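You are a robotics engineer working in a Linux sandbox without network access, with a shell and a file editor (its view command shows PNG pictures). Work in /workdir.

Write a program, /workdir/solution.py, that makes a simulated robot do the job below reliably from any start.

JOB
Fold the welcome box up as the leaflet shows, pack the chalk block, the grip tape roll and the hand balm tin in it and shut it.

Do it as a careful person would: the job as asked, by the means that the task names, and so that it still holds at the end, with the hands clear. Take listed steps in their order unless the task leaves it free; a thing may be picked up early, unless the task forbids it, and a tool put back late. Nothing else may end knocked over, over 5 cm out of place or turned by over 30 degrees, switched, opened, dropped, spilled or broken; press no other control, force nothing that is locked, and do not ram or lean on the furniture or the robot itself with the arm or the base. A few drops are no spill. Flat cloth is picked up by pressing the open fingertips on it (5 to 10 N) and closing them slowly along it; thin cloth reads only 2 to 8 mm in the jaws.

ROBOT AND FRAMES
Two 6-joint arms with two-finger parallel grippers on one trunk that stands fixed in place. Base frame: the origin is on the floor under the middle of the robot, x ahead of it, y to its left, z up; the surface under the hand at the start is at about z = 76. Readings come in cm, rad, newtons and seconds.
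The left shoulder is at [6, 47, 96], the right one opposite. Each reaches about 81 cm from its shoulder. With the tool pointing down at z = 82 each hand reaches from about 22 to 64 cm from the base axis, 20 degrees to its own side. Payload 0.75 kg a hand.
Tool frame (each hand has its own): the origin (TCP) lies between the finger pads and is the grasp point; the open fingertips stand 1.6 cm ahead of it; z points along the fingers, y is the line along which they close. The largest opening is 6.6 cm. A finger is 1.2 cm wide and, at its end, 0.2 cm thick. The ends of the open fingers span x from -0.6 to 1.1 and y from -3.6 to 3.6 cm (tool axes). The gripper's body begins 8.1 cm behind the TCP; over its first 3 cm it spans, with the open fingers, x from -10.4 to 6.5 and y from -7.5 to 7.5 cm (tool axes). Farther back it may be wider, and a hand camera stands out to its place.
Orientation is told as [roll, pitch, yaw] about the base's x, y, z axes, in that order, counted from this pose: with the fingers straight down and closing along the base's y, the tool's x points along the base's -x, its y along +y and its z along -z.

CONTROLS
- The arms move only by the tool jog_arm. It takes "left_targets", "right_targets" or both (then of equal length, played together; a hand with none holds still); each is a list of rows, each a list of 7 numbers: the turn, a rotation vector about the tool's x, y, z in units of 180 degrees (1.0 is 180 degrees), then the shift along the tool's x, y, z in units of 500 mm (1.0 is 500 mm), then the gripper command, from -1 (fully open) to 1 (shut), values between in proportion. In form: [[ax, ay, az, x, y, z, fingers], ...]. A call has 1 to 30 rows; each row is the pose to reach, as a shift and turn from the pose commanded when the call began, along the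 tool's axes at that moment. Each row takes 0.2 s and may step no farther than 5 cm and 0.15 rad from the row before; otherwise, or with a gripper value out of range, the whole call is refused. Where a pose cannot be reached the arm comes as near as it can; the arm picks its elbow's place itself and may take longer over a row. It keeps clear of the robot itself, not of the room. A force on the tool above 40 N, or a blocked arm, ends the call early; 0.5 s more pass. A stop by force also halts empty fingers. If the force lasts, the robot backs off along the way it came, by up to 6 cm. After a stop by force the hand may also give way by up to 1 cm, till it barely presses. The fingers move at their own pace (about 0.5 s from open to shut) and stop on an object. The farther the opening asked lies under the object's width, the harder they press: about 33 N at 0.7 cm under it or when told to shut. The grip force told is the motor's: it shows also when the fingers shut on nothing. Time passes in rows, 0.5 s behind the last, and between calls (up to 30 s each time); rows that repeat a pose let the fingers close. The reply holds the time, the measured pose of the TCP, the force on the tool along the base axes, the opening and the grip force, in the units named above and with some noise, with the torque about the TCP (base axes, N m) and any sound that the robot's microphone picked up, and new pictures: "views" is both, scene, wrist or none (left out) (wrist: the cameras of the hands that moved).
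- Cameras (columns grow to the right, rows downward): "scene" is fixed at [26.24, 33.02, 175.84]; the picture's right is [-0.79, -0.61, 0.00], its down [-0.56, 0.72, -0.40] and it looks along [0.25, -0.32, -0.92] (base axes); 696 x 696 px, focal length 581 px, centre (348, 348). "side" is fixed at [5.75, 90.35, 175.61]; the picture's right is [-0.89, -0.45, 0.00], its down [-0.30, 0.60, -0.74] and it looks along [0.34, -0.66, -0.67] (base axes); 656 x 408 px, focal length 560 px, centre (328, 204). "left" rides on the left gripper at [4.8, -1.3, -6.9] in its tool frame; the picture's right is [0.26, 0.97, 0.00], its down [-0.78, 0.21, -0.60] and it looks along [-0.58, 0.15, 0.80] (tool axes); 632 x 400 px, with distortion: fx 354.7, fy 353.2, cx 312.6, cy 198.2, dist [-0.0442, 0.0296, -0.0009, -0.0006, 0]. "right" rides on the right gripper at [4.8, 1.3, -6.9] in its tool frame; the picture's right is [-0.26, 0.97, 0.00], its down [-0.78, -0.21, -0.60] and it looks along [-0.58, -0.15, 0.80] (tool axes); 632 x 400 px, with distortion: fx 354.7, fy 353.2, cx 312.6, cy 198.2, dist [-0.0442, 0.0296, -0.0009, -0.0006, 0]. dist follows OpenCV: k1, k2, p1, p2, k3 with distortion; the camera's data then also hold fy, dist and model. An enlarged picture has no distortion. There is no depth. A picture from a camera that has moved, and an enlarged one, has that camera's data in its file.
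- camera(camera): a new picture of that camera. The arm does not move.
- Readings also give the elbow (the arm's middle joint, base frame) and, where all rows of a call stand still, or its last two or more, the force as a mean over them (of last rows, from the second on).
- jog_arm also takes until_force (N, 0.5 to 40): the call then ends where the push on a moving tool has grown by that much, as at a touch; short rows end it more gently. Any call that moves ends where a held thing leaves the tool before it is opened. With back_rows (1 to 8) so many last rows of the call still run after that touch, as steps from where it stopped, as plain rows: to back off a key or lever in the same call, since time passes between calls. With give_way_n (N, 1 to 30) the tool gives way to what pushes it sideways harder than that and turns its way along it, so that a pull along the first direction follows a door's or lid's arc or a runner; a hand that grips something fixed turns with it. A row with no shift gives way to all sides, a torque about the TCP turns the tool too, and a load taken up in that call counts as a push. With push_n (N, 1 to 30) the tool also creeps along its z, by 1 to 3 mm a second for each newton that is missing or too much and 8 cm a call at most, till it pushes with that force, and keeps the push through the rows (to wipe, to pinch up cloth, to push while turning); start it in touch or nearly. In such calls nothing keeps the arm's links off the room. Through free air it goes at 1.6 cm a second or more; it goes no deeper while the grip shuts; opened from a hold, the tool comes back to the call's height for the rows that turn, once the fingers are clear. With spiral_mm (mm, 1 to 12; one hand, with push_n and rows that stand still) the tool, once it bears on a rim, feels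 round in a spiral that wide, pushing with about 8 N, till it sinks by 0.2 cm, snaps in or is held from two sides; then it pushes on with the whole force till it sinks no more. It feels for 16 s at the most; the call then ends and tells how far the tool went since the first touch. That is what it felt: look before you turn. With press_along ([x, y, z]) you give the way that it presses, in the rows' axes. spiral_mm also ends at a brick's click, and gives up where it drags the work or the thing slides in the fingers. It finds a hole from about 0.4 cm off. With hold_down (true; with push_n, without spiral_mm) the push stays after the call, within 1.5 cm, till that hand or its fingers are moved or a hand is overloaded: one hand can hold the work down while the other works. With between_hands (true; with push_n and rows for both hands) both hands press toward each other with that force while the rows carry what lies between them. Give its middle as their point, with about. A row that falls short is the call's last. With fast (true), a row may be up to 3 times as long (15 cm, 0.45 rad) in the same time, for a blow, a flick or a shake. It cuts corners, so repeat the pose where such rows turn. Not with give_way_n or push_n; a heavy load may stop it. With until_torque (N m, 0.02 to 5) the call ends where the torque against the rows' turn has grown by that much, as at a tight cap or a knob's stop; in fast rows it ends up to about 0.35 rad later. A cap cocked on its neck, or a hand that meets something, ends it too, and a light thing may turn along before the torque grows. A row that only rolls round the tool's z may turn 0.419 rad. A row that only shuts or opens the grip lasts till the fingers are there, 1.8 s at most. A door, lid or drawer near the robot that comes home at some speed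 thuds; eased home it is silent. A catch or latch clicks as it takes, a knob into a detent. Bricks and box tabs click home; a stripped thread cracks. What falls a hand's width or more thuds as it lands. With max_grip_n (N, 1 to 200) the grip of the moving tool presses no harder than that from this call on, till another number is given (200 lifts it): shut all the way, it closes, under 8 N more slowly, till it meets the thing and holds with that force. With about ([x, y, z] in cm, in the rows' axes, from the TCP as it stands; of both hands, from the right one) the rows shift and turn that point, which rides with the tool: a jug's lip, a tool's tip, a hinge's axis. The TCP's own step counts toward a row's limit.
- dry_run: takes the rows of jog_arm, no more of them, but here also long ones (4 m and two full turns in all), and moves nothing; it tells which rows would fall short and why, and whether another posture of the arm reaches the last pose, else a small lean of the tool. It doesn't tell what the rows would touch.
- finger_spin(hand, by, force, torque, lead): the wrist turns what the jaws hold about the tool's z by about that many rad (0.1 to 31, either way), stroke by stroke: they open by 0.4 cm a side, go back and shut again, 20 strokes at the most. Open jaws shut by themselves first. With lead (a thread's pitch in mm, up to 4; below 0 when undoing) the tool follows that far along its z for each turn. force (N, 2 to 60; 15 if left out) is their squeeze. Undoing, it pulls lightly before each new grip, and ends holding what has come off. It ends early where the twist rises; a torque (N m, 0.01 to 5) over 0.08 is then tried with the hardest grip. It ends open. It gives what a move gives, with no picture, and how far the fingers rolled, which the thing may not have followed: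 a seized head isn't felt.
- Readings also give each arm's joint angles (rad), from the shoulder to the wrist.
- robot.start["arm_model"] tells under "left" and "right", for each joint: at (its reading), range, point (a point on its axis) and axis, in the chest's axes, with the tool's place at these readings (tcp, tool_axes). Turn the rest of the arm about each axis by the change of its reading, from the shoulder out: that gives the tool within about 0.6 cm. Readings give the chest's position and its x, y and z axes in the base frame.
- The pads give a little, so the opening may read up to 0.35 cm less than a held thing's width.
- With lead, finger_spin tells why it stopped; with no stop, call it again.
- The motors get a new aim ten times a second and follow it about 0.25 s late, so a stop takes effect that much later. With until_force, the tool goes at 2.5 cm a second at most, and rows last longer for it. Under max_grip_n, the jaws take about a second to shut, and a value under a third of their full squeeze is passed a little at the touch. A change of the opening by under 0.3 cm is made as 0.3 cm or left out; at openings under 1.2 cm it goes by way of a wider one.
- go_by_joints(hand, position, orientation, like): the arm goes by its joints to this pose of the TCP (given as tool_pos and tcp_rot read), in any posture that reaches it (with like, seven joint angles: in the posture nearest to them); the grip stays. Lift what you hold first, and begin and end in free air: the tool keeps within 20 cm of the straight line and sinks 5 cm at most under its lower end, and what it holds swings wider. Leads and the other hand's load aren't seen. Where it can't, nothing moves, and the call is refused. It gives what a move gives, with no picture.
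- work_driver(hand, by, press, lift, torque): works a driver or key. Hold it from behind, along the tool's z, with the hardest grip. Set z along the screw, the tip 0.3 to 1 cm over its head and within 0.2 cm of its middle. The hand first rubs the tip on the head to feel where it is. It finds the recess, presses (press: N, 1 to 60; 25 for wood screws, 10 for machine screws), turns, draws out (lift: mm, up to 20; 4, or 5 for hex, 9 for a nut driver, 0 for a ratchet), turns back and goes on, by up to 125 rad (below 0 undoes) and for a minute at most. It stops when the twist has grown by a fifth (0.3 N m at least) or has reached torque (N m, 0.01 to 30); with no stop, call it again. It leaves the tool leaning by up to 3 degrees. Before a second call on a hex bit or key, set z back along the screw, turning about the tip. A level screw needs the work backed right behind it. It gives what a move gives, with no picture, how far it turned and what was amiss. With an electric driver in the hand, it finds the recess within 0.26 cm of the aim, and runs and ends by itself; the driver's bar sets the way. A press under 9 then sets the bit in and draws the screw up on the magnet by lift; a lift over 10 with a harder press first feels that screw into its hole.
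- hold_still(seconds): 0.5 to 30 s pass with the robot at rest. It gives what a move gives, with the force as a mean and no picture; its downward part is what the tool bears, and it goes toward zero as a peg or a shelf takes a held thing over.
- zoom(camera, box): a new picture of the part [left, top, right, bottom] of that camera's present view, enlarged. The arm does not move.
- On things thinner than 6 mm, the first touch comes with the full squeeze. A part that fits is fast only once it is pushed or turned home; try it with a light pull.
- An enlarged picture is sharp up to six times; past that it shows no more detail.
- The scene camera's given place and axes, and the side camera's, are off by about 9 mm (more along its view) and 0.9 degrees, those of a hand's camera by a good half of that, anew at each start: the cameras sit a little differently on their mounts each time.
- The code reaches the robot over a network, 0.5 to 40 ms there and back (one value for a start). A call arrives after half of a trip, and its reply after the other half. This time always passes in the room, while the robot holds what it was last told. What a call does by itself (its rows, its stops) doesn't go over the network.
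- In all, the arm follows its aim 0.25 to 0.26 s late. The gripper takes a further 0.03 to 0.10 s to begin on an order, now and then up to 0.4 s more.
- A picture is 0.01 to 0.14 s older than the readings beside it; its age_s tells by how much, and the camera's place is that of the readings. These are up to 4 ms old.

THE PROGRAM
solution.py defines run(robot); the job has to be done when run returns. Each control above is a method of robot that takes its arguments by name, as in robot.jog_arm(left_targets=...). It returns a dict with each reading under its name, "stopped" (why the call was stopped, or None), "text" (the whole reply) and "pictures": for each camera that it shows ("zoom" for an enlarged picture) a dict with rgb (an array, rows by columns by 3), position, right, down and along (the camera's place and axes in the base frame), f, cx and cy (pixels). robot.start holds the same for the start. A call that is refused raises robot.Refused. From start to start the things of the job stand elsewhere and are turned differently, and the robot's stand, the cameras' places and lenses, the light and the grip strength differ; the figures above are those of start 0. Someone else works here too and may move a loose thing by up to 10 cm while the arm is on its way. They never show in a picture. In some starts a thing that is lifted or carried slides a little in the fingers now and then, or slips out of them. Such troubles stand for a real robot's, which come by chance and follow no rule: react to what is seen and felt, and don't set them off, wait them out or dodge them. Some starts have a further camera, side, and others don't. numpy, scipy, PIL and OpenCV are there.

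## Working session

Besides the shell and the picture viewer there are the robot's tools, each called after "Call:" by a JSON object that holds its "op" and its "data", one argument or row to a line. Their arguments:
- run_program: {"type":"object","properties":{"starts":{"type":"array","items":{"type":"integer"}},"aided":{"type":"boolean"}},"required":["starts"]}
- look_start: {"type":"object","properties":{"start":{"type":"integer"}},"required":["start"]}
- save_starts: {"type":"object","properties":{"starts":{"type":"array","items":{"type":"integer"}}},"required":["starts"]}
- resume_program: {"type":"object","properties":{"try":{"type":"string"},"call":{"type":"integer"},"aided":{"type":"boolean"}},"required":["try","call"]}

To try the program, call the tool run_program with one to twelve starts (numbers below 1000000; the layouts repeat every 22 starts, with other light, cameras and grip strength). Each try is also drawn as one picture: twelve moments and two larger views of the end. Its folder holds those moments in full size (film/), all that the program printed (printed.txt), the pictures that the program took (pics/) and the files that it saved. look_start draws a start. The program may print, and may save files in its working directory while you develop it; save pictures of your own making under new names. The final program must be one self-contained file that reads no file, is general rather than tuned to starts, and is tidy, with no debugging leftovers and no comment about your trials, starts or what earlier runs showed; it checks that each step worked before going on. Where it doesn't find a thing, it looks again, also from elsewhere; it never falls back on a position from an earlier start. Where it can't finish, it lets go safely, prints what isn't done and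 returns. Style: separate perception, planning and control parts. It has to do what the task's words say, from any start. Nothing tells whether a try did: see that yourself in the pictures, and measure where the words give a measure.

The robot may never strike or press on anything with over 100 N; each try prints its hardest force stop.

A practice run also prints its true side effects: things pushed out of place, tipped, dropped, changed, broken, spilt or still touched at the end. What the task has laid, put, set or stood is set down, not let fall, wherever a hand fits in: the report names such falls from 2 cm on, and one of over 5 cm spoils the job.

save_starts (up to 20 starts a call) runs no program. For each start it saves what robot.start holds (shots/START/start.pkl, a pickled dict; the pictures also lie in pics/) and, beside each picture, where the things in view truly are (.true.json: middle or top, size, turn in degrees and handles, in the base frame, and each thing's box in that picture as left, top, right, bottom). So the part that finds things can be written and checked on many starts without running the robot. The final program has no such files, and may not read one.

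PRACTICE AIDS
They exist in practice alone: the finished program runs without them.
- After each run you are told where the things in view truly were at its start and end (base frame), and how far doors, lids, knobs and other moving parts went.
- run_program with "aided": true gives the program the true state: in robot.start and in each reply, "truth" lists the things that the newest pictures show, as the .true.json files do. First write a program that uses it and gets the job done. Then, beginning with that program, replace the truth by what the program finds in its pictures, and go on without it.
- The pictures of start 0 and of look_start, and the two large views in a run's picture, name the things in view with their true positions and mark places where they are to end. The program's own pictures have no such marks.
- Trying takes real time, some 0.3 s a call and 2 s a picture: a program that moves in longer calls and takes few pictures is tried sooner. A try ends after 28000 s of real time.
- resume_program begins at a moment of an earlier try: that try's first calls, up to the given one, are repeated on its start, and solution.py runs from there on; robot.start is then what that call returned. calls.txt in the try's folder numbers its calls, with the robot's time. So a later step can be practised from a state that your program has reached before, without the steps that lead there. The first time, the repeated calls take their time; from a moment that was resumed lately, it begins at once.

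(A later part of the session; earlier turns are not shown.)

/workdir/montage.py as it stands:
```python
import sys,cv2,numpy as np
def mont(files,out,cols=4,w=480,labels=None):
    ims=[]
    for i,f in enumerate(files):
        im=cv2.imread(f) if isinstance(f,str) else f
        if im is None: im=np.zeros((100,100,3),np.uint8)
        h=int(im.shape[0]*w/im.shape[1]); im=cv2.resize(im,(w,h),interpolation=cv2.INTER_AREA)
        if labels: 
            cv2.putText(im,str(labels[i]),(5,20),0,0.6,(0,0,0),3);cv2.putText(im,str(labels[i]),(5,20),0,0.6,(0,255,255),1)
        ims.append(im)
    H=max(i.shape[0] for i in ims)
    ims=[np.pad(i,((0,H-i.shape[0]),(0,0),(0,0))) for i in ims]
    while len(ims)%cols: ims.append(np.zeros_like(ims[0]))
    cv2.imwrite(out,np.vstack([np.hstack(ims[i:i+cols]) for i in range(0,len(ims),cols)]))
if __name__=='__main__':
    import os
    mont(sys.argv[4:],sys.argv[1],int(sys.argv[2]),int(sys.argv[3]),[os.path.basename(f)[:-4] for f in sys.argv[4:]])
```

View /workdir/v/a.png

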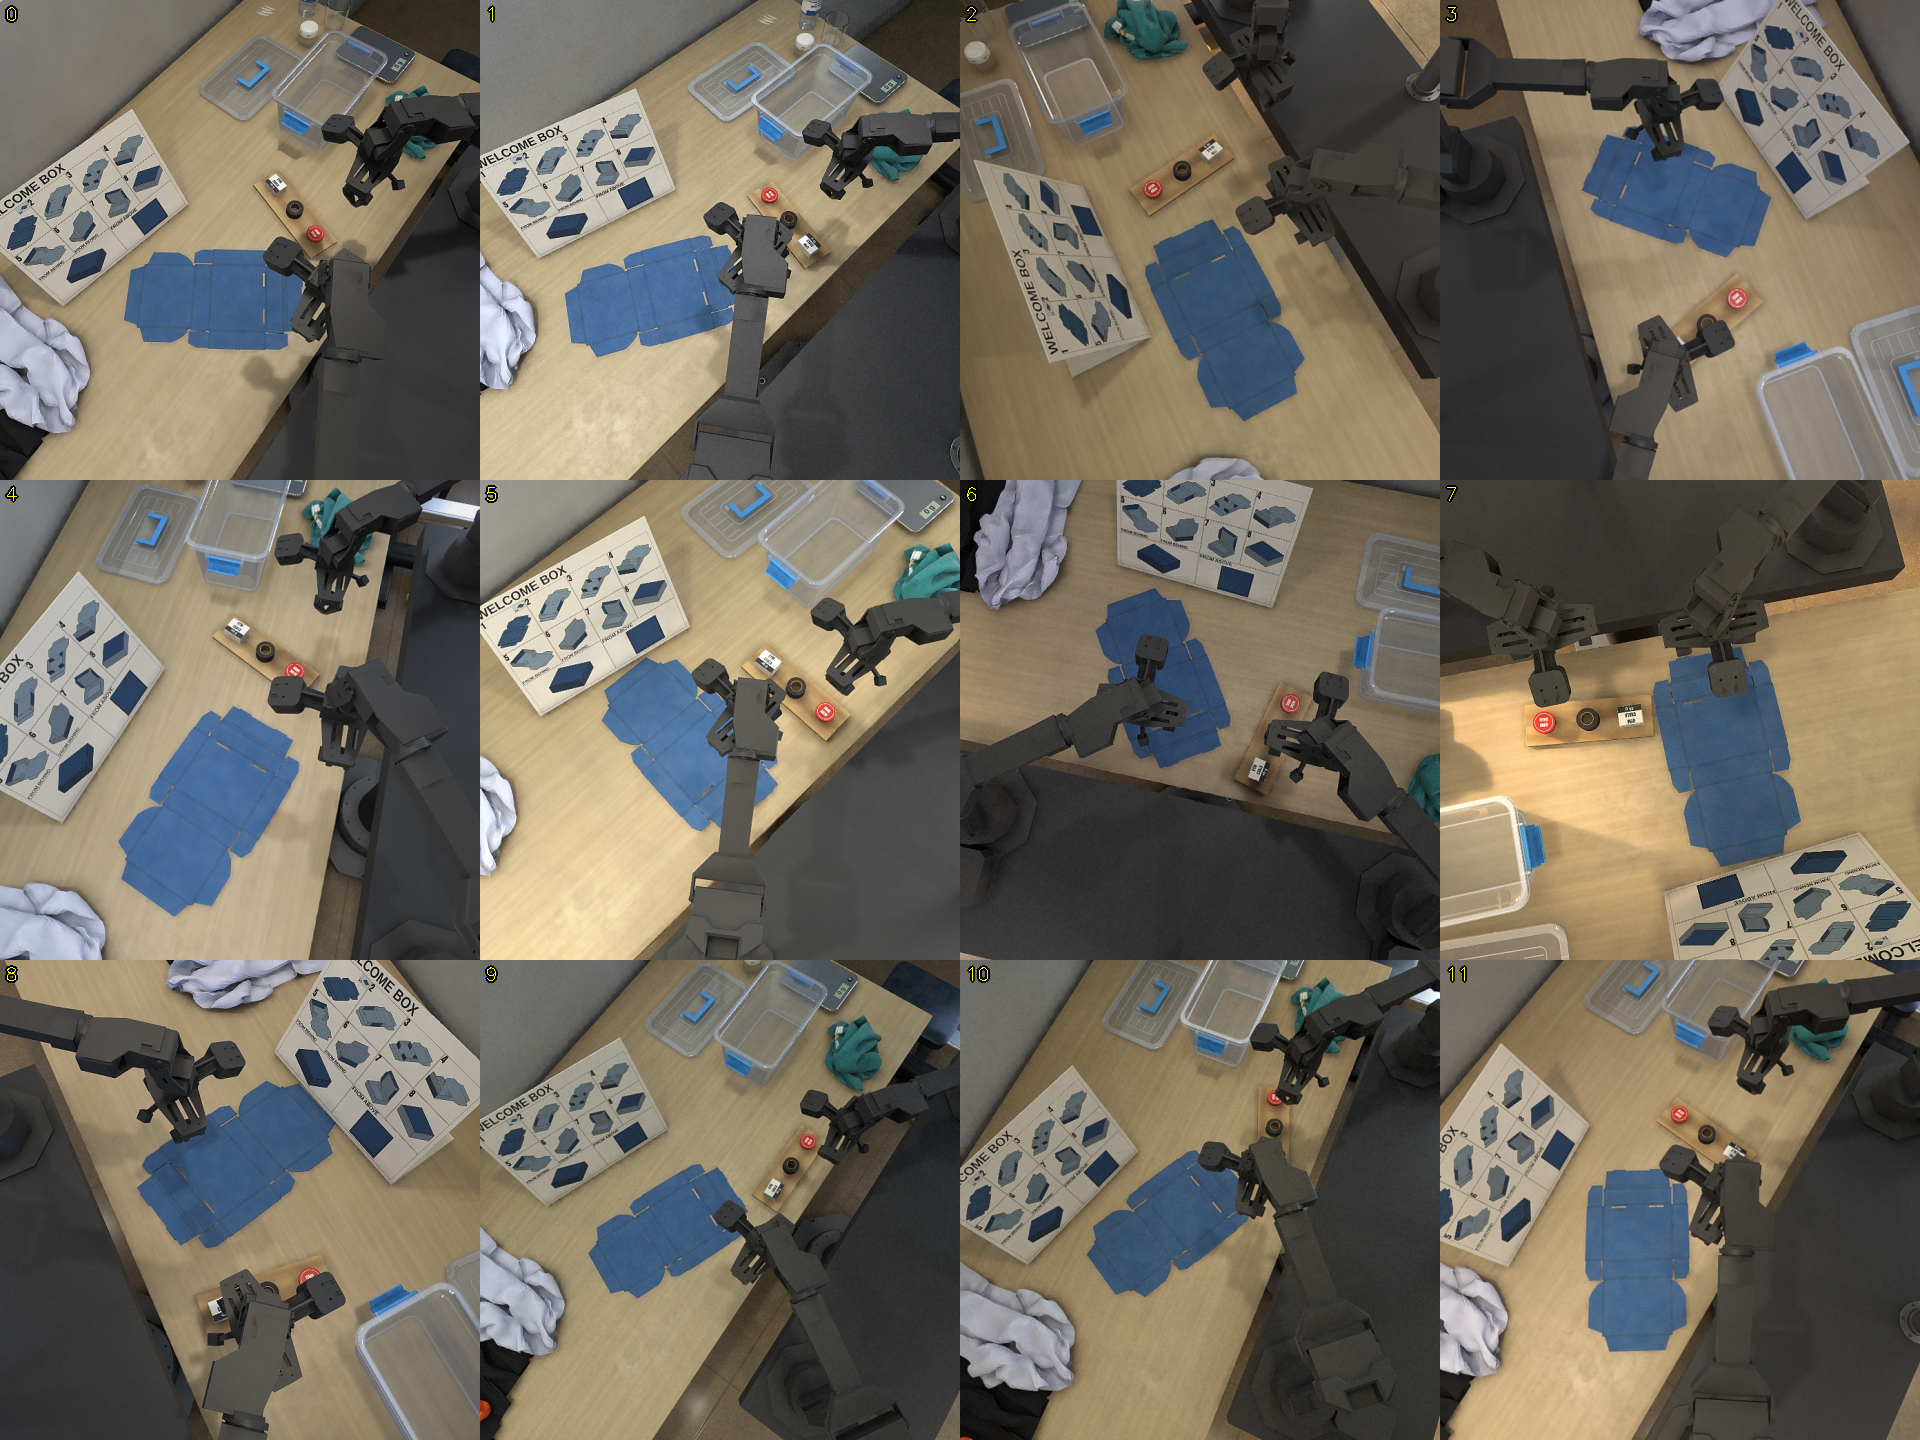

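View /workdir/v/b.png

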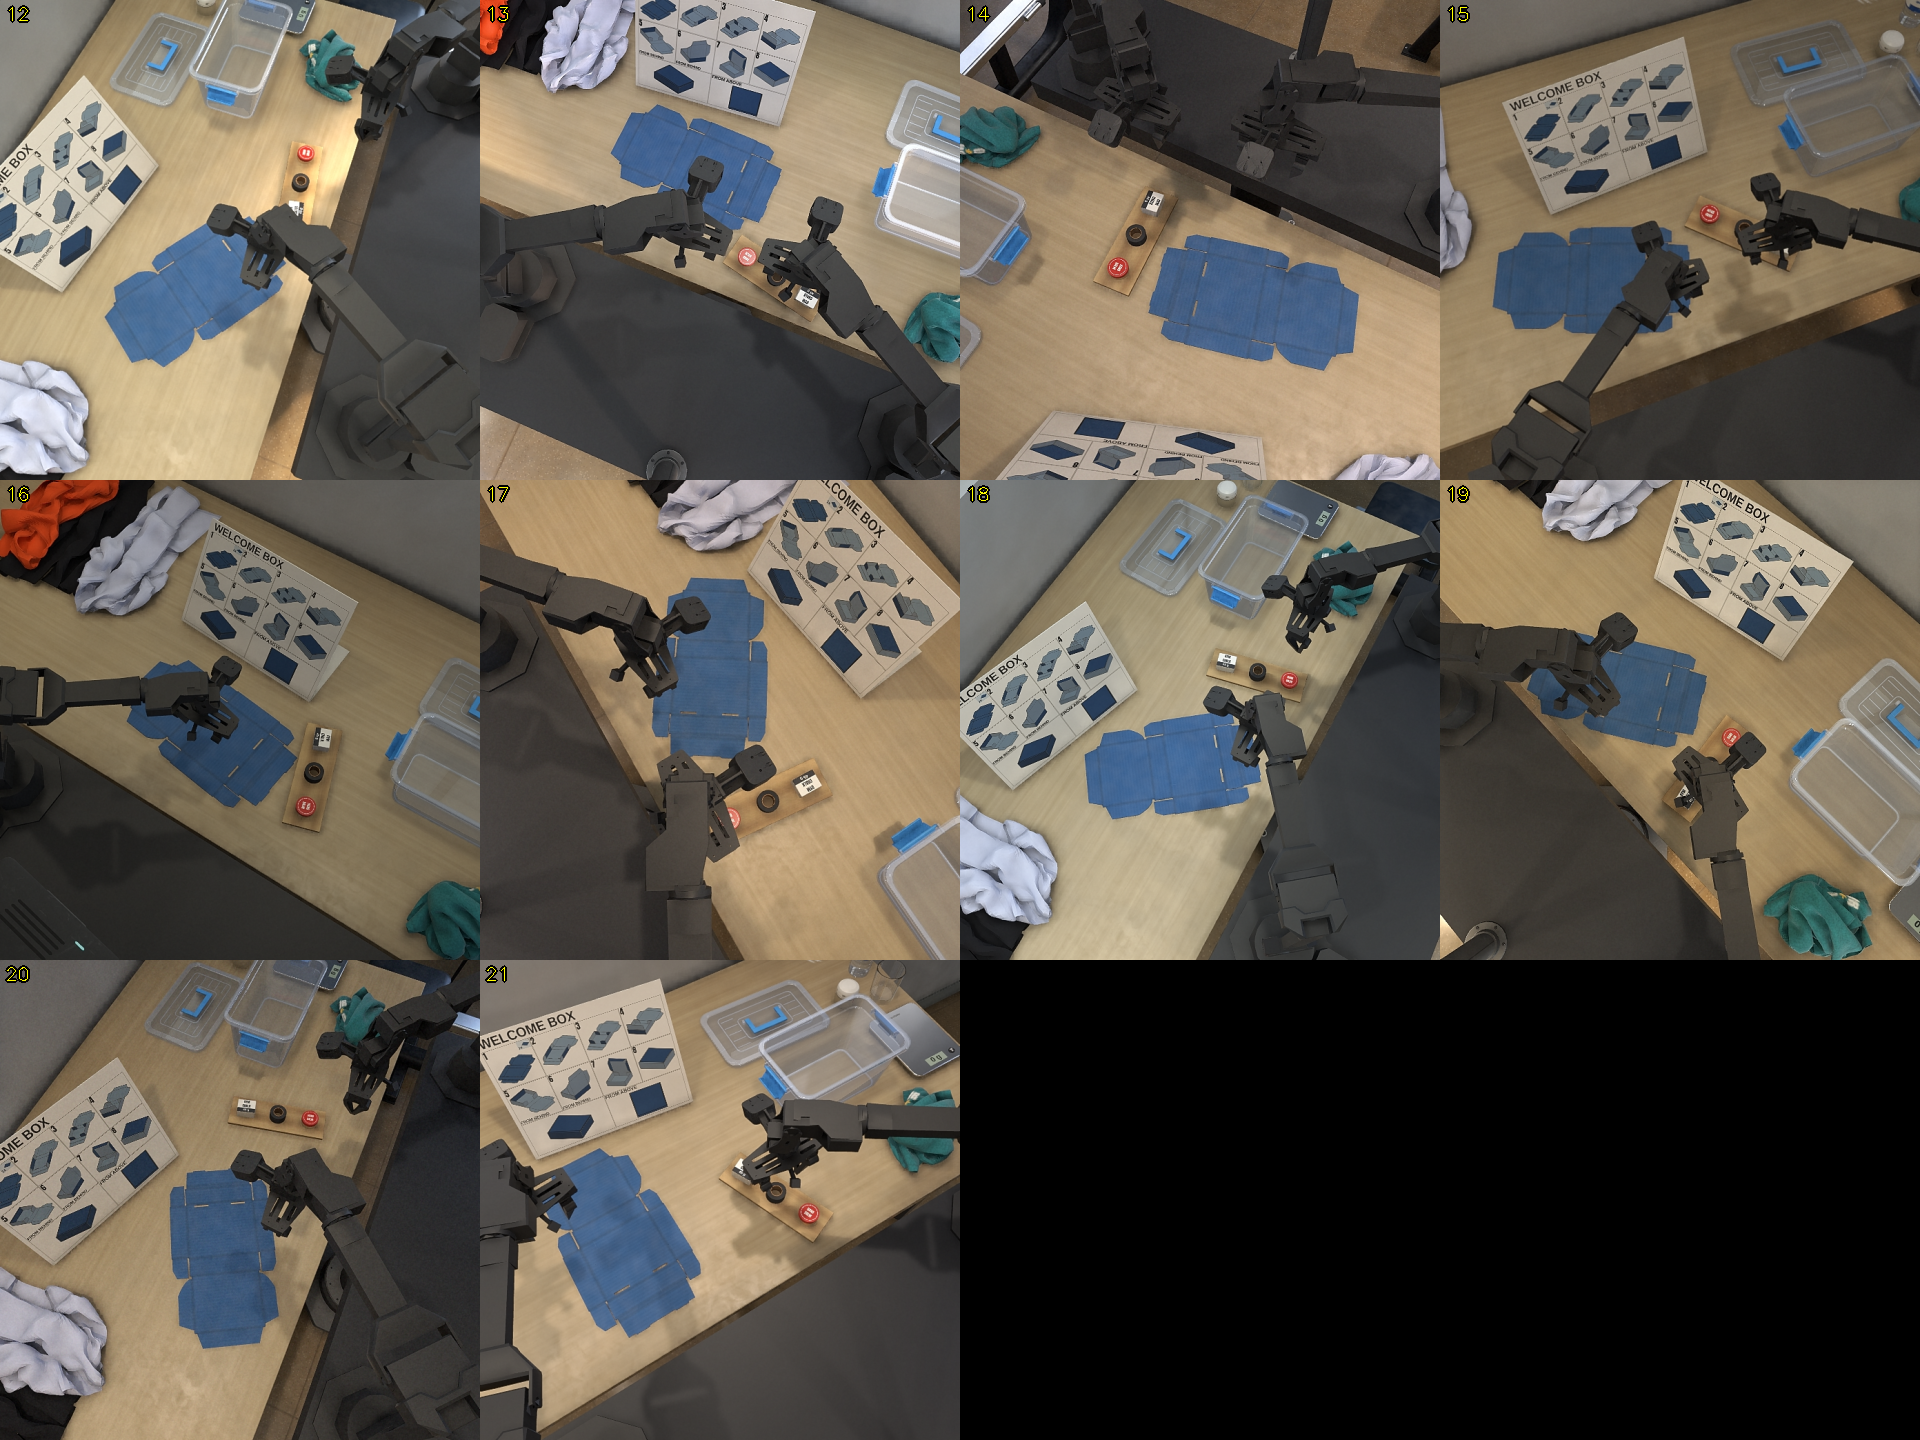

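```bash
cd /workdir && python3 -c "
import json,glob,pickle
for i in range(22):
    T={}
    for f in glob.glob(f'shots/{i}/pics/*.true.json'):
        for t in json.load(open(f))['things']: T.setdefault(t['name'],t)
    d=pickle.load(open(f'shots/{i}/start.pkl','rb'));p=d['pictures']
    print(i,'side' in p, p['scene']['position'],p['scene']['rgb'].shape[:2],p['scene']['f'],d['left_tool_pos'],d['right_tool_pos'],p['left']['rgb'].shape[:2],p['left']['f'])
    s=''
    for n in ['welcome box','welcome box inside','goods board','chalk block','grip tape roll','hand balm tin']:
        t=T.get(n,{}); s+=' | %s %s %s'%(t.get('centre',t.get('top')),t.get('size'),t.get('yaw'))
    print('   ',s)
"; python3 - <<'E'
import json,glob
names=set()
for f in glob.glob('/workdir/shots/*/pics/*.true.json'):
    for t in json.load(open(f))['things']: names.add(t['name'])
print(sorted(names))
E
```

```text
0 True [ 26.24  33.02 175.84] (696, 696) 581.1 [26.36, 12.21, 107.72] [32.39, -14.35, 106.55] (400, 632) 354.7
     | [43.4, 12.1, 76.1] [17.3, 14.3, 0.3] -54.0 | [43.6, 12.2, 76.3] [14.6, 10.6] -54.0 | [45.9, -16.3, 76.4] [27.0, 9.0, 0.9] 161.0 | [54.4, -19.2, 78.3] [5.0, 4.0, 2.8] 165.0 | [45.9, -16.3, 78.1] [4.5, 4.6, 2.5] 161.0 | [37.3, -13.4, 78.1] [4.7, 4.7, 2.4] 161.0
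1 True [ 19.82  32.91 177.39] (696, 696) 582.8 [33.99, 9.95, 103.56] [36.37, -20.52, 99.59] (400, 632) 354.7
     | [50.7, 19.2, 76.1] [17.3, 14.3, 0.3] -27.0 | [50.8, 19.3, 76.3] [14.6, 10.6] -27.0 | [43.5, -15.7, 76.4] [27.0, 9.0, 0.9] -10.0 | [34.6, -14.1, 78.3] [5.0, 4.0, 2.8] -6.0 | [43.5, -15.7, 78.1] [4.5, 4.6, 2.5] -10.0 | [52.3, -17.3, 78.1] [4.7, 4.7, 2.4] -10.0
2 True [ 60.87  40.18 175.01] (696, 696) 622.8 [35.36, 22.44, 103.29] [28.62, -4.62, 104.16] (400, 632) 354.7
     | [50.2, 23.1, 76.1] [17.3, 14.3, 0.3] 0.0 | [50.2, 23.3, 76.3] [14.6, 10.6] 0.0 | [43.8, -7.6, 76.4] [27.0, 9.0, 0.9] 11.0 | [35.0, -9.4, 78.3] [5.0, 4.0, 2.8] 15.0 | [43.8, -7.6, 78.1] [4.5, 4.6, 2.5] 11.0 | [52.6, -5.8, 78.1] [4.7, 4.7, 2.4] 11.0
3 True [ 36.31  -4.44 177.2 ] (696, 696) 650.1 [46.06, 34.07, 101.53] [34.8, -6.26, 96.73] (400, 632) 354.7
     | [44.9, 35.8, 76.1] [17.3, 14.3, 0.3] -129.0 | [45.0, 35.7, 76.3] [14.6, 10.6] -129.0 | [45.2, -1.0, 76.4] [27.0, 9.0, 0.9] 21.0 | [36.8, -4.3, 78.3] [5.0, 4.0, 2.8] 25.0 | [45.2, -1.0, 78.1] [4.5, 4.6, 2.5] 21.0 | [53.6, 2.2, 78.1] [4.7, 4.7, 2.4] 21.0
4 True [ 40.38  43.86 174.33] (696, 696) 651.2 [32.12, 14.84, 104.74] [38.16, -17.04, 99.12] (400, 632) 354.7
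     | [50.2, 19.1, 76.1] [17.3, 14.3, 0.3] -17.0 | [50.2, 19.3, 76.3] [14.6, 10.6] -17.0 | [49.4, -13.8, 76.4] [27.0, 9.0, 0.9] 155.0 | [57.5, -17.7, 78.3] [5.0, 4.0, 2.8] 159.0 | [49.4, -13.8, 78.1] [4.5, 4.6, 2.5] 155.0 | [41.3, -10.0, 78.1] [4.7, 4.7, 2.4] 155.0
5 True [  9.87  39.63 208.55] (696, 696) 854.3 [32.11, 14.99, 106.28] [27.74, -8.46, 105.48] (400, 632) 354.7
     | [41.8, 18.2, 76.1] [17.3, 14.3, 0.3] -91.0 | [41.9, 18.2, 76.3] [14.6, 10.6] -91.0 | [38.5, -8.6, 76.4] [27.0, 9.0, 0.9] -178.0 | [47.5, -8.3, 78.3] [5.0, 4.0, 2.8] -174.0 | [38.5, -8.6, 78.1] [4.5, 4.6, 2.5] -178.0 | [29.5, -8.9, 78.1] [4.7, 4.7, 2.4] -178.0
6 True [ 22.99   2.4  180.95] (696, 696) 617.2 [32.26, 14.6, 103.43] [32.34, -14.52, 104.95] (400, 632) 354.7
     | [41.4, 14.4, 76.1] [17.3, 14.3, 0.3] -57.0 | [41.6, 14.5, 76.3] [14.6, 10.6] -57.0 | [36.8, -13.3, 76.4] [27.0, 9.0, 0.9] -14.0 | [28.1, -11.1, 78.3] [5.0, 4.0, 2.8] -10.0 | [36.8, -13.3, 78.1] [4.5, 4.6, 2.5] -14.0 | [45.5, -15.5, 78.1] [4.7, 4.7, 2.4] -14.0
7 True [ 54.64   5.11 179.35] (696, 696) 718.3 [32.0, 15.22, 104.03] [27.69, -8.68, 105.04] (400, 632) 354.7
     | [42.4, 16.7, 76.1] [17.3, 14.3, 0.3] -89.0 | [42.5, 16.7, 76.3] [14.6, 10.6] -89.0 | [35.8, -10.6, 76.4] [27.0, 9.0, 0.9] -96.0 | [36.8, -1.7, 78.3] [5.0, 4.0, 2.8] -92.0 | [35.8, -10.6, 78.1] [4.5, 4.6, 2.5] -96.0 | [34.8, -19.6, 78.1] [4.7, 4.7, 2.4] -96.0
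8 True [ 29.14 -15.78 174.74] (696, 696) 700.8 [37.69, 23.82, 102.16] [33.26, -12.21, 101.69] (400, 632) 354.7
     | [44.1, 22.2, 76.1] [17.3, 14.3, 0.3] -78.0 | [44.2, 22.2, 76.3] [14.6, 10.6] -78.0 | [41.0, -6.1, 76.4] [27.0, 9.0, 0.9] -8.0 | [32.1, -4.7, 78.3] [5.0, 4.0, 2.8] -4.0 | [41.0, -6.1, 78.1] [4.5, 4.6, 2.5] -8.0 | [49.9, -7.4, 78.1] [4.7, 4.7, 2.4] -8.0
9 True [ 38.33  39.35 179.31] (696, 696) 538.6 [34.44, 29.91, 101.29] [35.25, -2.84, 99.7] (400, 632) 354.7
     | [56.7, 30.2, 76.1] [17.3, 14.3, 0.3] -22.0 | [56.8, 30.3, 76.3] [14.6, 10.6] -22.0 | [40.4, 0.0, 76.4] [27.0, 9.0, 0.9] -91.0 | [40.5, 9.0, 78.3] [5.0, 4.0, 2.8] -87.0 | [40.4, 0.0, 78.1] [4.5, 4.6, 2.5] -91.0 | [40.3, -9.0, 78.1] [4.7, 4.7, 2.4] -91.0
10 True [ 33.14  40.81 181.06] (696, 696) 583.8 [32.12, 14.84, 103.42] [33.83, -10.45, 103.47] (400, 632) 354.7
     | [47.2, 18.2, 76.1] [17.3, 14.3, 0.3] -27.0 | [47.3, 18.4, 76.3] [14.6, 10.6] -27.0 | [34.3, -12.5, 76.4] [27.0, 9.0, 0.9] -70.0 | [31.2, -4.1, 78.3] [5.0, 4.0, 2.8] -66.0 | [34.3, -12.5, 78.1] [4.5, 4.6, 2.5] -70.0 | [37.5, -20.9, 78.1] [4.7, 4.7, 2.4] -70.0
11 True [ 26.45  25.07 178.05] (696, 696) 592.0 [27.96, 7.75, 107.22] [35.69, -21.84, 103.45] (400, 632) 354.7
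     | [44.6, 14.9, 76.1] [17.3, 14.3, 0.3] 33.0 | [44.5, 15.0, 76.3] [14.6, 10.6] 33.0 | [42.9, -16.1, 76.4] [27.0, 9.0, 0.9] -6.0 | [34.0, -15.2, 78.3] [5.0, 4.0, 2.8] -2.0 | [42.9, -16.1, 78.1] [4.5, 4.6, 2.5] -6.0 | [51.9, -17.1, 78.1] [4.7, 4.7, 2.4] -6.0
12 True [ 34.93  50.04 177.4 ] (696, 696) 600.3 [37.35, 26.23, 100.62] [27.55, -9.08, 105.71] (400, 632) 354.7
     | [48.8, 24.9, 76.1] [17.3, 14.3, 0.3] -34.0 | [48.9, 25.0, 76.3] [14.6, 10.6] -34.0 | [36.5, -6.4, 76.4] [27.0, 9.0, 0.9] -82.0 | [35.2, 2.5, 78.3] [5.0, 4.0, 2.8] -78.0 | [36.5, -6.4, 78.1] [4.5, 4.6, 2.5] -82.0 | [37.8, -15.3, 78.1] [4.7, 4.7, 2.4] -82.0
13 True [ 15.15   2.55 181.51] (696, 696) 592.3 [26.13, 12.68, 108.52] [27.65, -8.75, 106.62] (400, 632) 354.7
     | [49.8, 17.1, 76.1] [17.3, 14.3, 0.3] -2.0 | [49.8, 17.3, 76.3] [14.6, 10.6] -2.0 | [29.2, -8.0, 76.4] [27.0, 9.0, 0.9] 78.0 | [27.3, -16.8, 78.3] [5.0, 4.0, 2.8] 82.0 | [29.2, -8.0, 78.1] [4.5, 4.6, 2.5] 78.0 | [31.1, 0.8, 78.1] [4.7, 4.7, 2.4] 78.0
14 True [ 75.18  21.13 179.61] (696, 696) 697.9 [27.42, 9.42, 107.25] [32.07, -15.09, 105.56] (400, 632) 354.7
     | [43.1, 10.0, 76.1] [17.3, 14.3, 0.3] 15.0 | [43.0, 10.2, 76.3] [14.6, 10.6] 15.0 | [40.8, -15.0, 76.4] [27.0, 9.0, 0.9] 5.0 | [31.9, -15.8, 78.3] [5.0, 4.0, 2.8] 9.0 | [40.8, -15.0, 78.1] [4.5, 4.6, 2.5] 5.0 | [49.8, -14.3, 78.1] [4.7, 4.7, 2.4] 5.0
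15 True [  1.18  23.68 209.1 ] (696, 696) 867.2 [32.4, 14.22, 99.88] [34.32, -8.56, 98.85] (400, 632) 354.7
     | [48.0, 20.6, 76.1] [17.3, 14.3, 0.3] -19.0 | [48.0, 20.8, 76.3] [14.6, 10.6] -19.0 | [48.5, -10.9, 76.4] [27.0, 9.0, 0.9] 45.0 | [42.1, -17.2, 78.3] [5.0, 4.0, 2.8] 49.0 | [48.5, -10.9, 78.1] [4.5, 4.6, 2.5] 45.0 | [54.9, -4.6, 78.1] [4.7, 4.7, 2.4] 45.0
16 True [-12.83 -22.71 226.44] (696, 696) 956.1 [32.76, 13.48, 102.91] [41.74, -76.35, 96.03] (400, 632) 354.7
     | [43.0, 14.1, 76.1] [17.3, 14.3, 0.3] -8.0 | [43.0, 14.3, 76.3] [14.6, 10.6] -8.0 | None None None | [55.3, -6.1, 78.3] [5.0, 4.0, 2.8] -159.0 | [46.7, -8.7, 78.1] [4.5, 4.6, 2.5] -163.0 | [38.1, -11.2, 78.1] [4.7, 4.7, 2.4] -163.0
17 True [ 27.7  -16.64 175.99] (696, 696) 668.5 [32.15, 15.04, 102.24] [27.19, -10.14, 105.79] (400, 632) 354.7
     | [43.9, 15.6, 76.1] [17.3, 14.3, 0.3] -34.0 | [44.0, 15.7, 76.3] [14.6, 10.6] -34.0 | [40.6, -13.3, 76.4] [27.0, 9.0, 0.9] 173.0 | [49.5, -14.4, 78.3] [5.0, 4.0, 2.8] 177.0 | [40.6, -13.3, 78.1] [4.5, 4.6, 2.5] 173.0 | [31.7, -12.2, 78.1] [4.7, 4.7, 2.4] 173.0
18 True [ 22.67  54.4  211.12] (696, 696) 783.3 [30.58, 17.89, 108.6] [33.36, -11.97, 105.03] (400, 632) 354.7
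     | [44.4, 18.2, 76.1] [17.3, 14.3, 0.3] -51.0 | [44.6, 18.4, 76.3] [14.6, 10.6] -51.0 | [41.9, -12.4, 76.4] [27.0, 9.0, 0.9] -168.0 | [50.7, -10.5, 78.3] [5.0, 4.0, 2.8] -164.0 | [41.9, -12.4, 78.1] [4.5, 4.6, 2.5] -168.0 | [33.1, -14.3, 78.1] [4.7, 4.7, 2.4] -168.0
19 True [ 26.11  -6.42 178.96] (696, 696) 587.2 [30.28, 18.39, 107.86] [34.19, -8.97, 98.81] (400, 632) 354.7
     | [41.3, 20.6, 76.1] [17.3, 14.3, 0.3] 33.0 | [41.2, 20.7, 76.3] [14.6, 10.6] 33.0 | [40.4, -6.1, 76.4] [27.0, 9.0, 0.9] 8.0 | [31.5, -7.4, 78.3] [5.0, 4.0, 2.8] 12.0 | [40.4, -6.1, 78.1] [4.5, 4.6, 2.5] 8.0 | [49.3, -4.7, 78.1] [4.7, 4.7, 2.4] 8.0
20 True [ 37.21  46.07 173.62] (696, 696) 575.5 [37.55, 18.41, 100.08] [33.14, -12.43, 101.33] (400, 632) 354.7
     | [51.0, 20.0, 76.1] [17.3, 14.3, 0.3] 30.0 | [50.9, 20.1, 76.3] [14.6, 10.6] 30.0 | [50.5, -16.2, 76.4] [27.0, 9.0, 0.9] -166.0 | [59.3, -14.1, 78.3] [5.0, 4.0, 2.8] -162.0 | [50.5, -16.2, 78.1] [4.5, 4.6, 2.5] -166.0 | [41.8, -18.3, 78.1] [4.7, 4.7, 2.4] -166.0
21 True [  7.79  21.94 173.09] (696, 696) 642.5 [47.16, 34.03, 99.55] [34.57, -7.37, 96.8] (400, 632) 354.7
     | [43.2, 25.0, 76.1] [17.3, 14.3, 0.3] -89.0 | [43.4, 25.0, 76.3] [14.6, 10.6] -89.0 | [38.2, -11.5, 76.4] [27.0, 9.0, 0.9] -158.0 | [46.6, -8.1, 78.3] [5.0, 4.0, 2.8] -154.0 | [38.2, -11.5, 78.1] [4.5, 4.6, 2.5] -158.0 | [29.9, -14.9, 78.1] [4.7, 4.7, 2.4] -158.0
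['chalk block', 'goods board', 'grip tape roll', 'hand balm tin', 'kitchen scale', 'kitchen scale tare button', 'table box left latch', 'teal t-shirt', 'welcome box', 'welcome box back wall', 'welcome box front wall', 'welcome box inner wall', 'welcome box inside', 'welcome box left back ear', 'welcome box left front ear', 'welcome box left lid wing', 'welcome box left side', 'welcome box lid', 'welcome box right back ear', 'welcome box right front ear', 'welcome box right side', 'welcome box wall top']
```

```bash
cd /workdir && cat > solution.py <<'E'
import numpy as np, cv2, json
def sv(n,p): cv2.imwrite(n+'.png',p['rgb'][:,:,::-1])
def run(robot):
    print([m for m in dir(robot) if not m.startswith('_')])
    print(json.dumps(robot.start.get('truth'),indent=0)[:6000])
    for i,b in enumerate([[90,50,400,320],[100,110,240,250],[170,90,310,230],[240,70,380,210],[120,160,260,300],[190,140,330,280],[250,120,390,260]]):
        r=robot.zoom(camera='scene',box=b)
        p=r['pictures']['zoom']; print({k:(v.shape if k=='rgb' else v) for k,v in p.items()})
        sv('z%d'%i,p)
    print(r.keys()); print(r['text'])
E
```

```text
(no output)
```

Call:
{"op": "run_program", "data": {
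  "starts": [15],
  "aided": true
}}

```text
start 15: the program ran to its end; ended at 0 s after 7 calls; force stops 0; side effects: none; picture: runs/003_start15/film.png
truly, at the start (base frame, cm): welcome box middle [48.0, 20.6, 76.1], turned -19.0 degrees; chalk block middle [42.1, -17.2, 78.3], turned 49.0 degrees; welcome box inside top [48.0, 20.8, 76.3], turned -19.0 degrees; grip tape roll middle [48.5, -10.9, 78.1], turned 45.0 degrees; hand balm tin middle [54.9, -4.6, 78.1], turned 45.0 degrees; welcome box left front ear middle [34.6, 15.3, 76.1], turned to -0.0 degrees (shut 90.0, open 0.0); welcome box left side middle [37.8, 24.3, 76.1], turned to 0.0 degrees (shut 90.0, open 0.0); goods board middle [48.5, -10.9, 76.4], turned 45.0 degrees; welcome box wall top middle [44.0, 9.5, 76.1], turned to 0.0 degrees (shut 90.0, open 0.0); welcome box front wall middle [44.9, 11.9, 76.1], turned to -0.0 degrees (shut 90.0, open 0.0); welcome box inner wall middle [43.2, 7.2, 76.1], turned to 0.0 degrees (shut 90.0, open 0.0); welcome box left back ear middle [40.9, 33.0, 76.1], turned to 0.0 degrees (shut 90.0, open 0.0); welcome box right front ear middle [55.0, 8.1, 76.1], turned to -0.0 degrees (shut 90.0, open 0.0); welcome box back wall middle [51.1, 29.4, 76.1], turned to -0.0 degrees (shut 90.0, open 0.0); welcome box right side middle [58.2, 17.0, 76.1], turned to 0.0 degrees (shut 90.0, open 0.0); table box left latch middle [63.7, -27.7, 87.9], turned to 148.0 degrees (shut 0.0, open 150.0)
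truly, at the end (base frame, cm): welcome box middle [48.0, 20.6, 76.1], turned -19.0 degrees; chalk block middle [42.1, -17.2, 78.3], turned 49.0 degrees; welcome box inside top [48.0, 20.8, 76.3], turned -19.0 degrees; grip tape roll middle [48.5, -10.9, 78.1], turned 45.0 degrees; hand balm tin middle [54.9, -4.6, 78.1], turned 45.0 degrees; welcome box left front ear middle [34.6, 15.3, 76.1], turned to -0.0 degrees (shut 90.0, open 0.0); welcome box left side middle [37.8, 24.3, 76.1], turned to 0.0 degrees (shut 90.0, open 0.0); goods board middle [48.5, -10.9, 76.4], turned 45.0 degrees; welcome box wall top middle [44.0, 9.5, 76.1], turned to 0.0 degrees (shut 90.0, open 0.0); welcome box front wall middle [44.9, 11.9, 76.1], turned to -0.0 degrees (shut 90.0, open 0.0); welcome box inner wall middle [43.2, 7.2, 76.1], turned to 0.0 degrees (shut 90.0, open 0.0); welcome box left back ear middle [40.9, 33.0, 76.1], turned to 0.0 degrees (shut 90.0, open 0.0); welcome box right front ear middle [55.0, 8.1, 76.1], turned to -0.0 degrees (shut 90.0, open 0.0); welcome box back wall middle [51.1, 29.4, 76.1], turned to -0.0 degrees (shut 90.0, open 0.0); welcome box right side middle [58.2, 17.0, 76.1], turned to 0.0 degrees (shut 90.0, open 0.0); table box left latch middle [63.7, -27.7, 87.9], turned to 148.0 degrees (shut 0.0, open 150.0)
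truly, parts that move: welcome box left front ear turns from 90 (shut) to 0 (open) degrees: -0 at the start, -0 to -0 on the way, -0 at the end; welcome box left side turns from 90 (shut) to 0 (open) degrees: 0 at the start, 0 to 0 on the way, 0 at the end; welcome box wall top turns from 90 (shut) to 0 (open) degrees: 0 at the start, 0 to 0 on the way, 0 at the end; welcome box front wall turns from 90 (shut) to 0 (open) degrees: -0 at the start, -0 to -0 on the way, -0 at the end; welcome box inner wall turns from 90 (shut) to 0 (open) degrees: 0 at the start, 0 to 0 on the way, 0 at the end; welcome box left back ear turns from 90 (shut) to 0 (open) degrees: 0 at the start, 0 to 0 on the way, 0 at the end; welcome box right front ear turns from 90 (shut) to 0 (open) degrees: -0 at the start, -0 to -0 on the way, -0 at the end; welcome box back wall turns from 90 (shut) to 0 (open) degrees: -0 at the start, -0 to -0 on the way, -0 at the end
1
],
"moves": "turns",
"axis": [
0.94,
-0.33,
0.0
],
"pivot": [
50.4,
27.4,
76.1
],
"now": -0.0,
"shut_open": [
90.0,
0.0
]
},
{
"name": "welcome box right side",
"centre": [
58.2,
17.0,
76.1
],
"moves": "turns",
"axis": [
-0.33,
-0.94,
0.0
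],
"pivot": [
56.1,
17.8,
76.1
],
"now": 0.0,
"shut_open": [
90.0,
0.0
]
},
{
"name": "table box left latch",
"centre": [
63.7,
-27.7,
87.9
],
"handles": [
[
63.7,
-27.8,
87.1
]
],
"moves": "turns",
"axis": [
-1.0,
-0.02,
0.0
],
"pivot": [
63.7,
-28.4,
89.8
],
"now": 148.0,
"shut_open": [
0.0,
150.0
]
}
]
{'position': array([  1.18,  23.68, 209.1 ]), 'right': array([-0.3368, -0.9416,  0.    ]), 'down': array([-0.8666,  0.31  , -0.3912]), 'along': array([ 0.3683, -0.1317, -0.9203]), 'f': 1947.0, 'cx': 579.3, 'cy': 714.0, 'age_s': 0.033, 'rgb': (696, 696, 3)}
{'position': array([  1.18,  23.68, 209.1 ]), 'right': array([-0.3368, -0.9416,  0.    ]), 'down': array([-0.8666,  0.31  , -0.3912]), 'along': array([ 0.3683, -0.1317, -0.9203]), 'f': 4311.2, 'cx': 1232.9, 'cy': 1183.2, 'age_s': 0.037, 'rgb': (696, 696, 3)}
{'position': array([  1.18,  23.68, 209.1 ]), 'right': array([-0.3368, -0.9416,  0.    ]), 'down': array([-0.8666,  0.31  , -0.3912]), 'along': array([ 0.3683, -0.1317, -0.9203]), 'f': 4311.2, 'cx': 884.9, 'cy': 1282.6, 'age_s': 0.03, 'rgb': (696, 696, 3)}
{'position': array([  1.18,  23.68, 209.1 ]), 'right': array([-0.3368, -0.9416,  0.    ]), 'down': array([-0.8666,  0.31  , -0.3912]), 'along': array([ 0.3683, -0.1317, -0.9203]), 'f': 4311.2, 'cx': 536.9, 'cy': 1382.1, 'age_s': 0.024, 'rgb': (696, 696, 3)}
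{'position': array([  1.18,  23.68, 209.1 ]), 'right': array([-0.3368, -0.9416,  0.    ]), 'down': array([-0.8666,  0.31  , -0.3912]), 'along': array([ 0.3683, -0.1317, -0.9203]), 'f': 4311.2, 'cx': 1133.5, 'cy': 934.6, 'age_s': 0.041, 'rgb': (696, 696, 3)}
{'position': array([  1.18,  23.68, 209.1 ]), 'right': array([-0.3368, -0.9416,  0.    ]), 'down': array([-0.8666,  0.31  , -0.3912]), 'along': array([ 0.3683, -0.1317, -0.9203]), 'f': 4311.2, 'cx': 785.5, 'cy': 1034.1, 'age_s': 0.024, 'rgb': (696, 696, 3)}
{'position': array([  1.18,  23.68, 209.1 ]), 'right': array([-0.3368, -0.9416,  0.    ]), 'down': array([-0.8666,  0.31  , -0.3912]), 'along': array([ 0.3683, -0.1317, -0.9203]), 'f': 4311.2, 'cx': 487.2, 'cy': 1133.5, 'age_s': 0.041, 'rgb': (696, 696, 3)}
dict_keys(['stopped', 'text', '4.97 times; it has an f, cx and cy of its own', 'truth', 'pictures'])
4.97 times; it has an f, cx and cy of its own
```

```bash
cd /workdir && ls -R runs/003_start15; cd runs/003_start15; python3 ../../montage.py ../../v/a.png 3 696 z[1-6].png; head -c 600 printed.txt
```

```text
runs/003_start15:
calls.txt
film
film.png
pics
printed.txt
solution.py
z0.png
z1.png
z2.png
z3.png
z4.png
z5.png
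z6.png

runs/003_start15/film:
00_0s.png
01_0s.png
02_0s.png
03_0s.png
04_0s.png
05_0s.png
06_0s.png
07_0s.png
08_0s.png
09_0s.png
10_0s.png
11_0s.png

runs/003_start15/pics:
000_left.json
000_left.png
000_right.json
000_right.png
000_scene.json
000_scene.png
000_side.json
000_side.png
001_zoom.json
001_zoom.png
002_zoom.json
002_zoom.png
003_zoom.json
003_zoom.png
004_zoom.json
004_zoom.png
005_zoom.json
005_zoom.png
006_zoom.json
006_zoom.png
007_zoom.json
007_zoom.png
['Refused', 'start']
[
{
"name": "welcome box",
"centre": [
48.0,
20.6,
76.1
],
"size": [
17.3,
14.3,
0.3
],
"yaw": -19.0,
"tilt": 0,
"foot_top_z": [
76.0,
76.3
]
},
{
"name": "chalk block",
"centre": [
42.1,
-17.2,
78.3
],
"size": [
5.0,
4.0,
2.8
],
"yaw": 49.0,
"tilt": 0,
"foot_top_z": [
76.9,
79.7
]
},
{
"name": "welcome box inside",
"top": [
48.0,
20.8,
76.3
],
"size": [
14.6,
10.6
],
"yaw": -19.0
},
{
"name": "grip tape roll",
"centre": [
48.5,
-10.9,
78.1
],
"size": [
4.5,
4.6,
2.5
],
"yaw": 45.0,
"tilt": 0,
"foot_top_z": [
76.9,
79.4
]
},
{
"name": "hand balm tin",
"centre": [
54.9,
-4.
```

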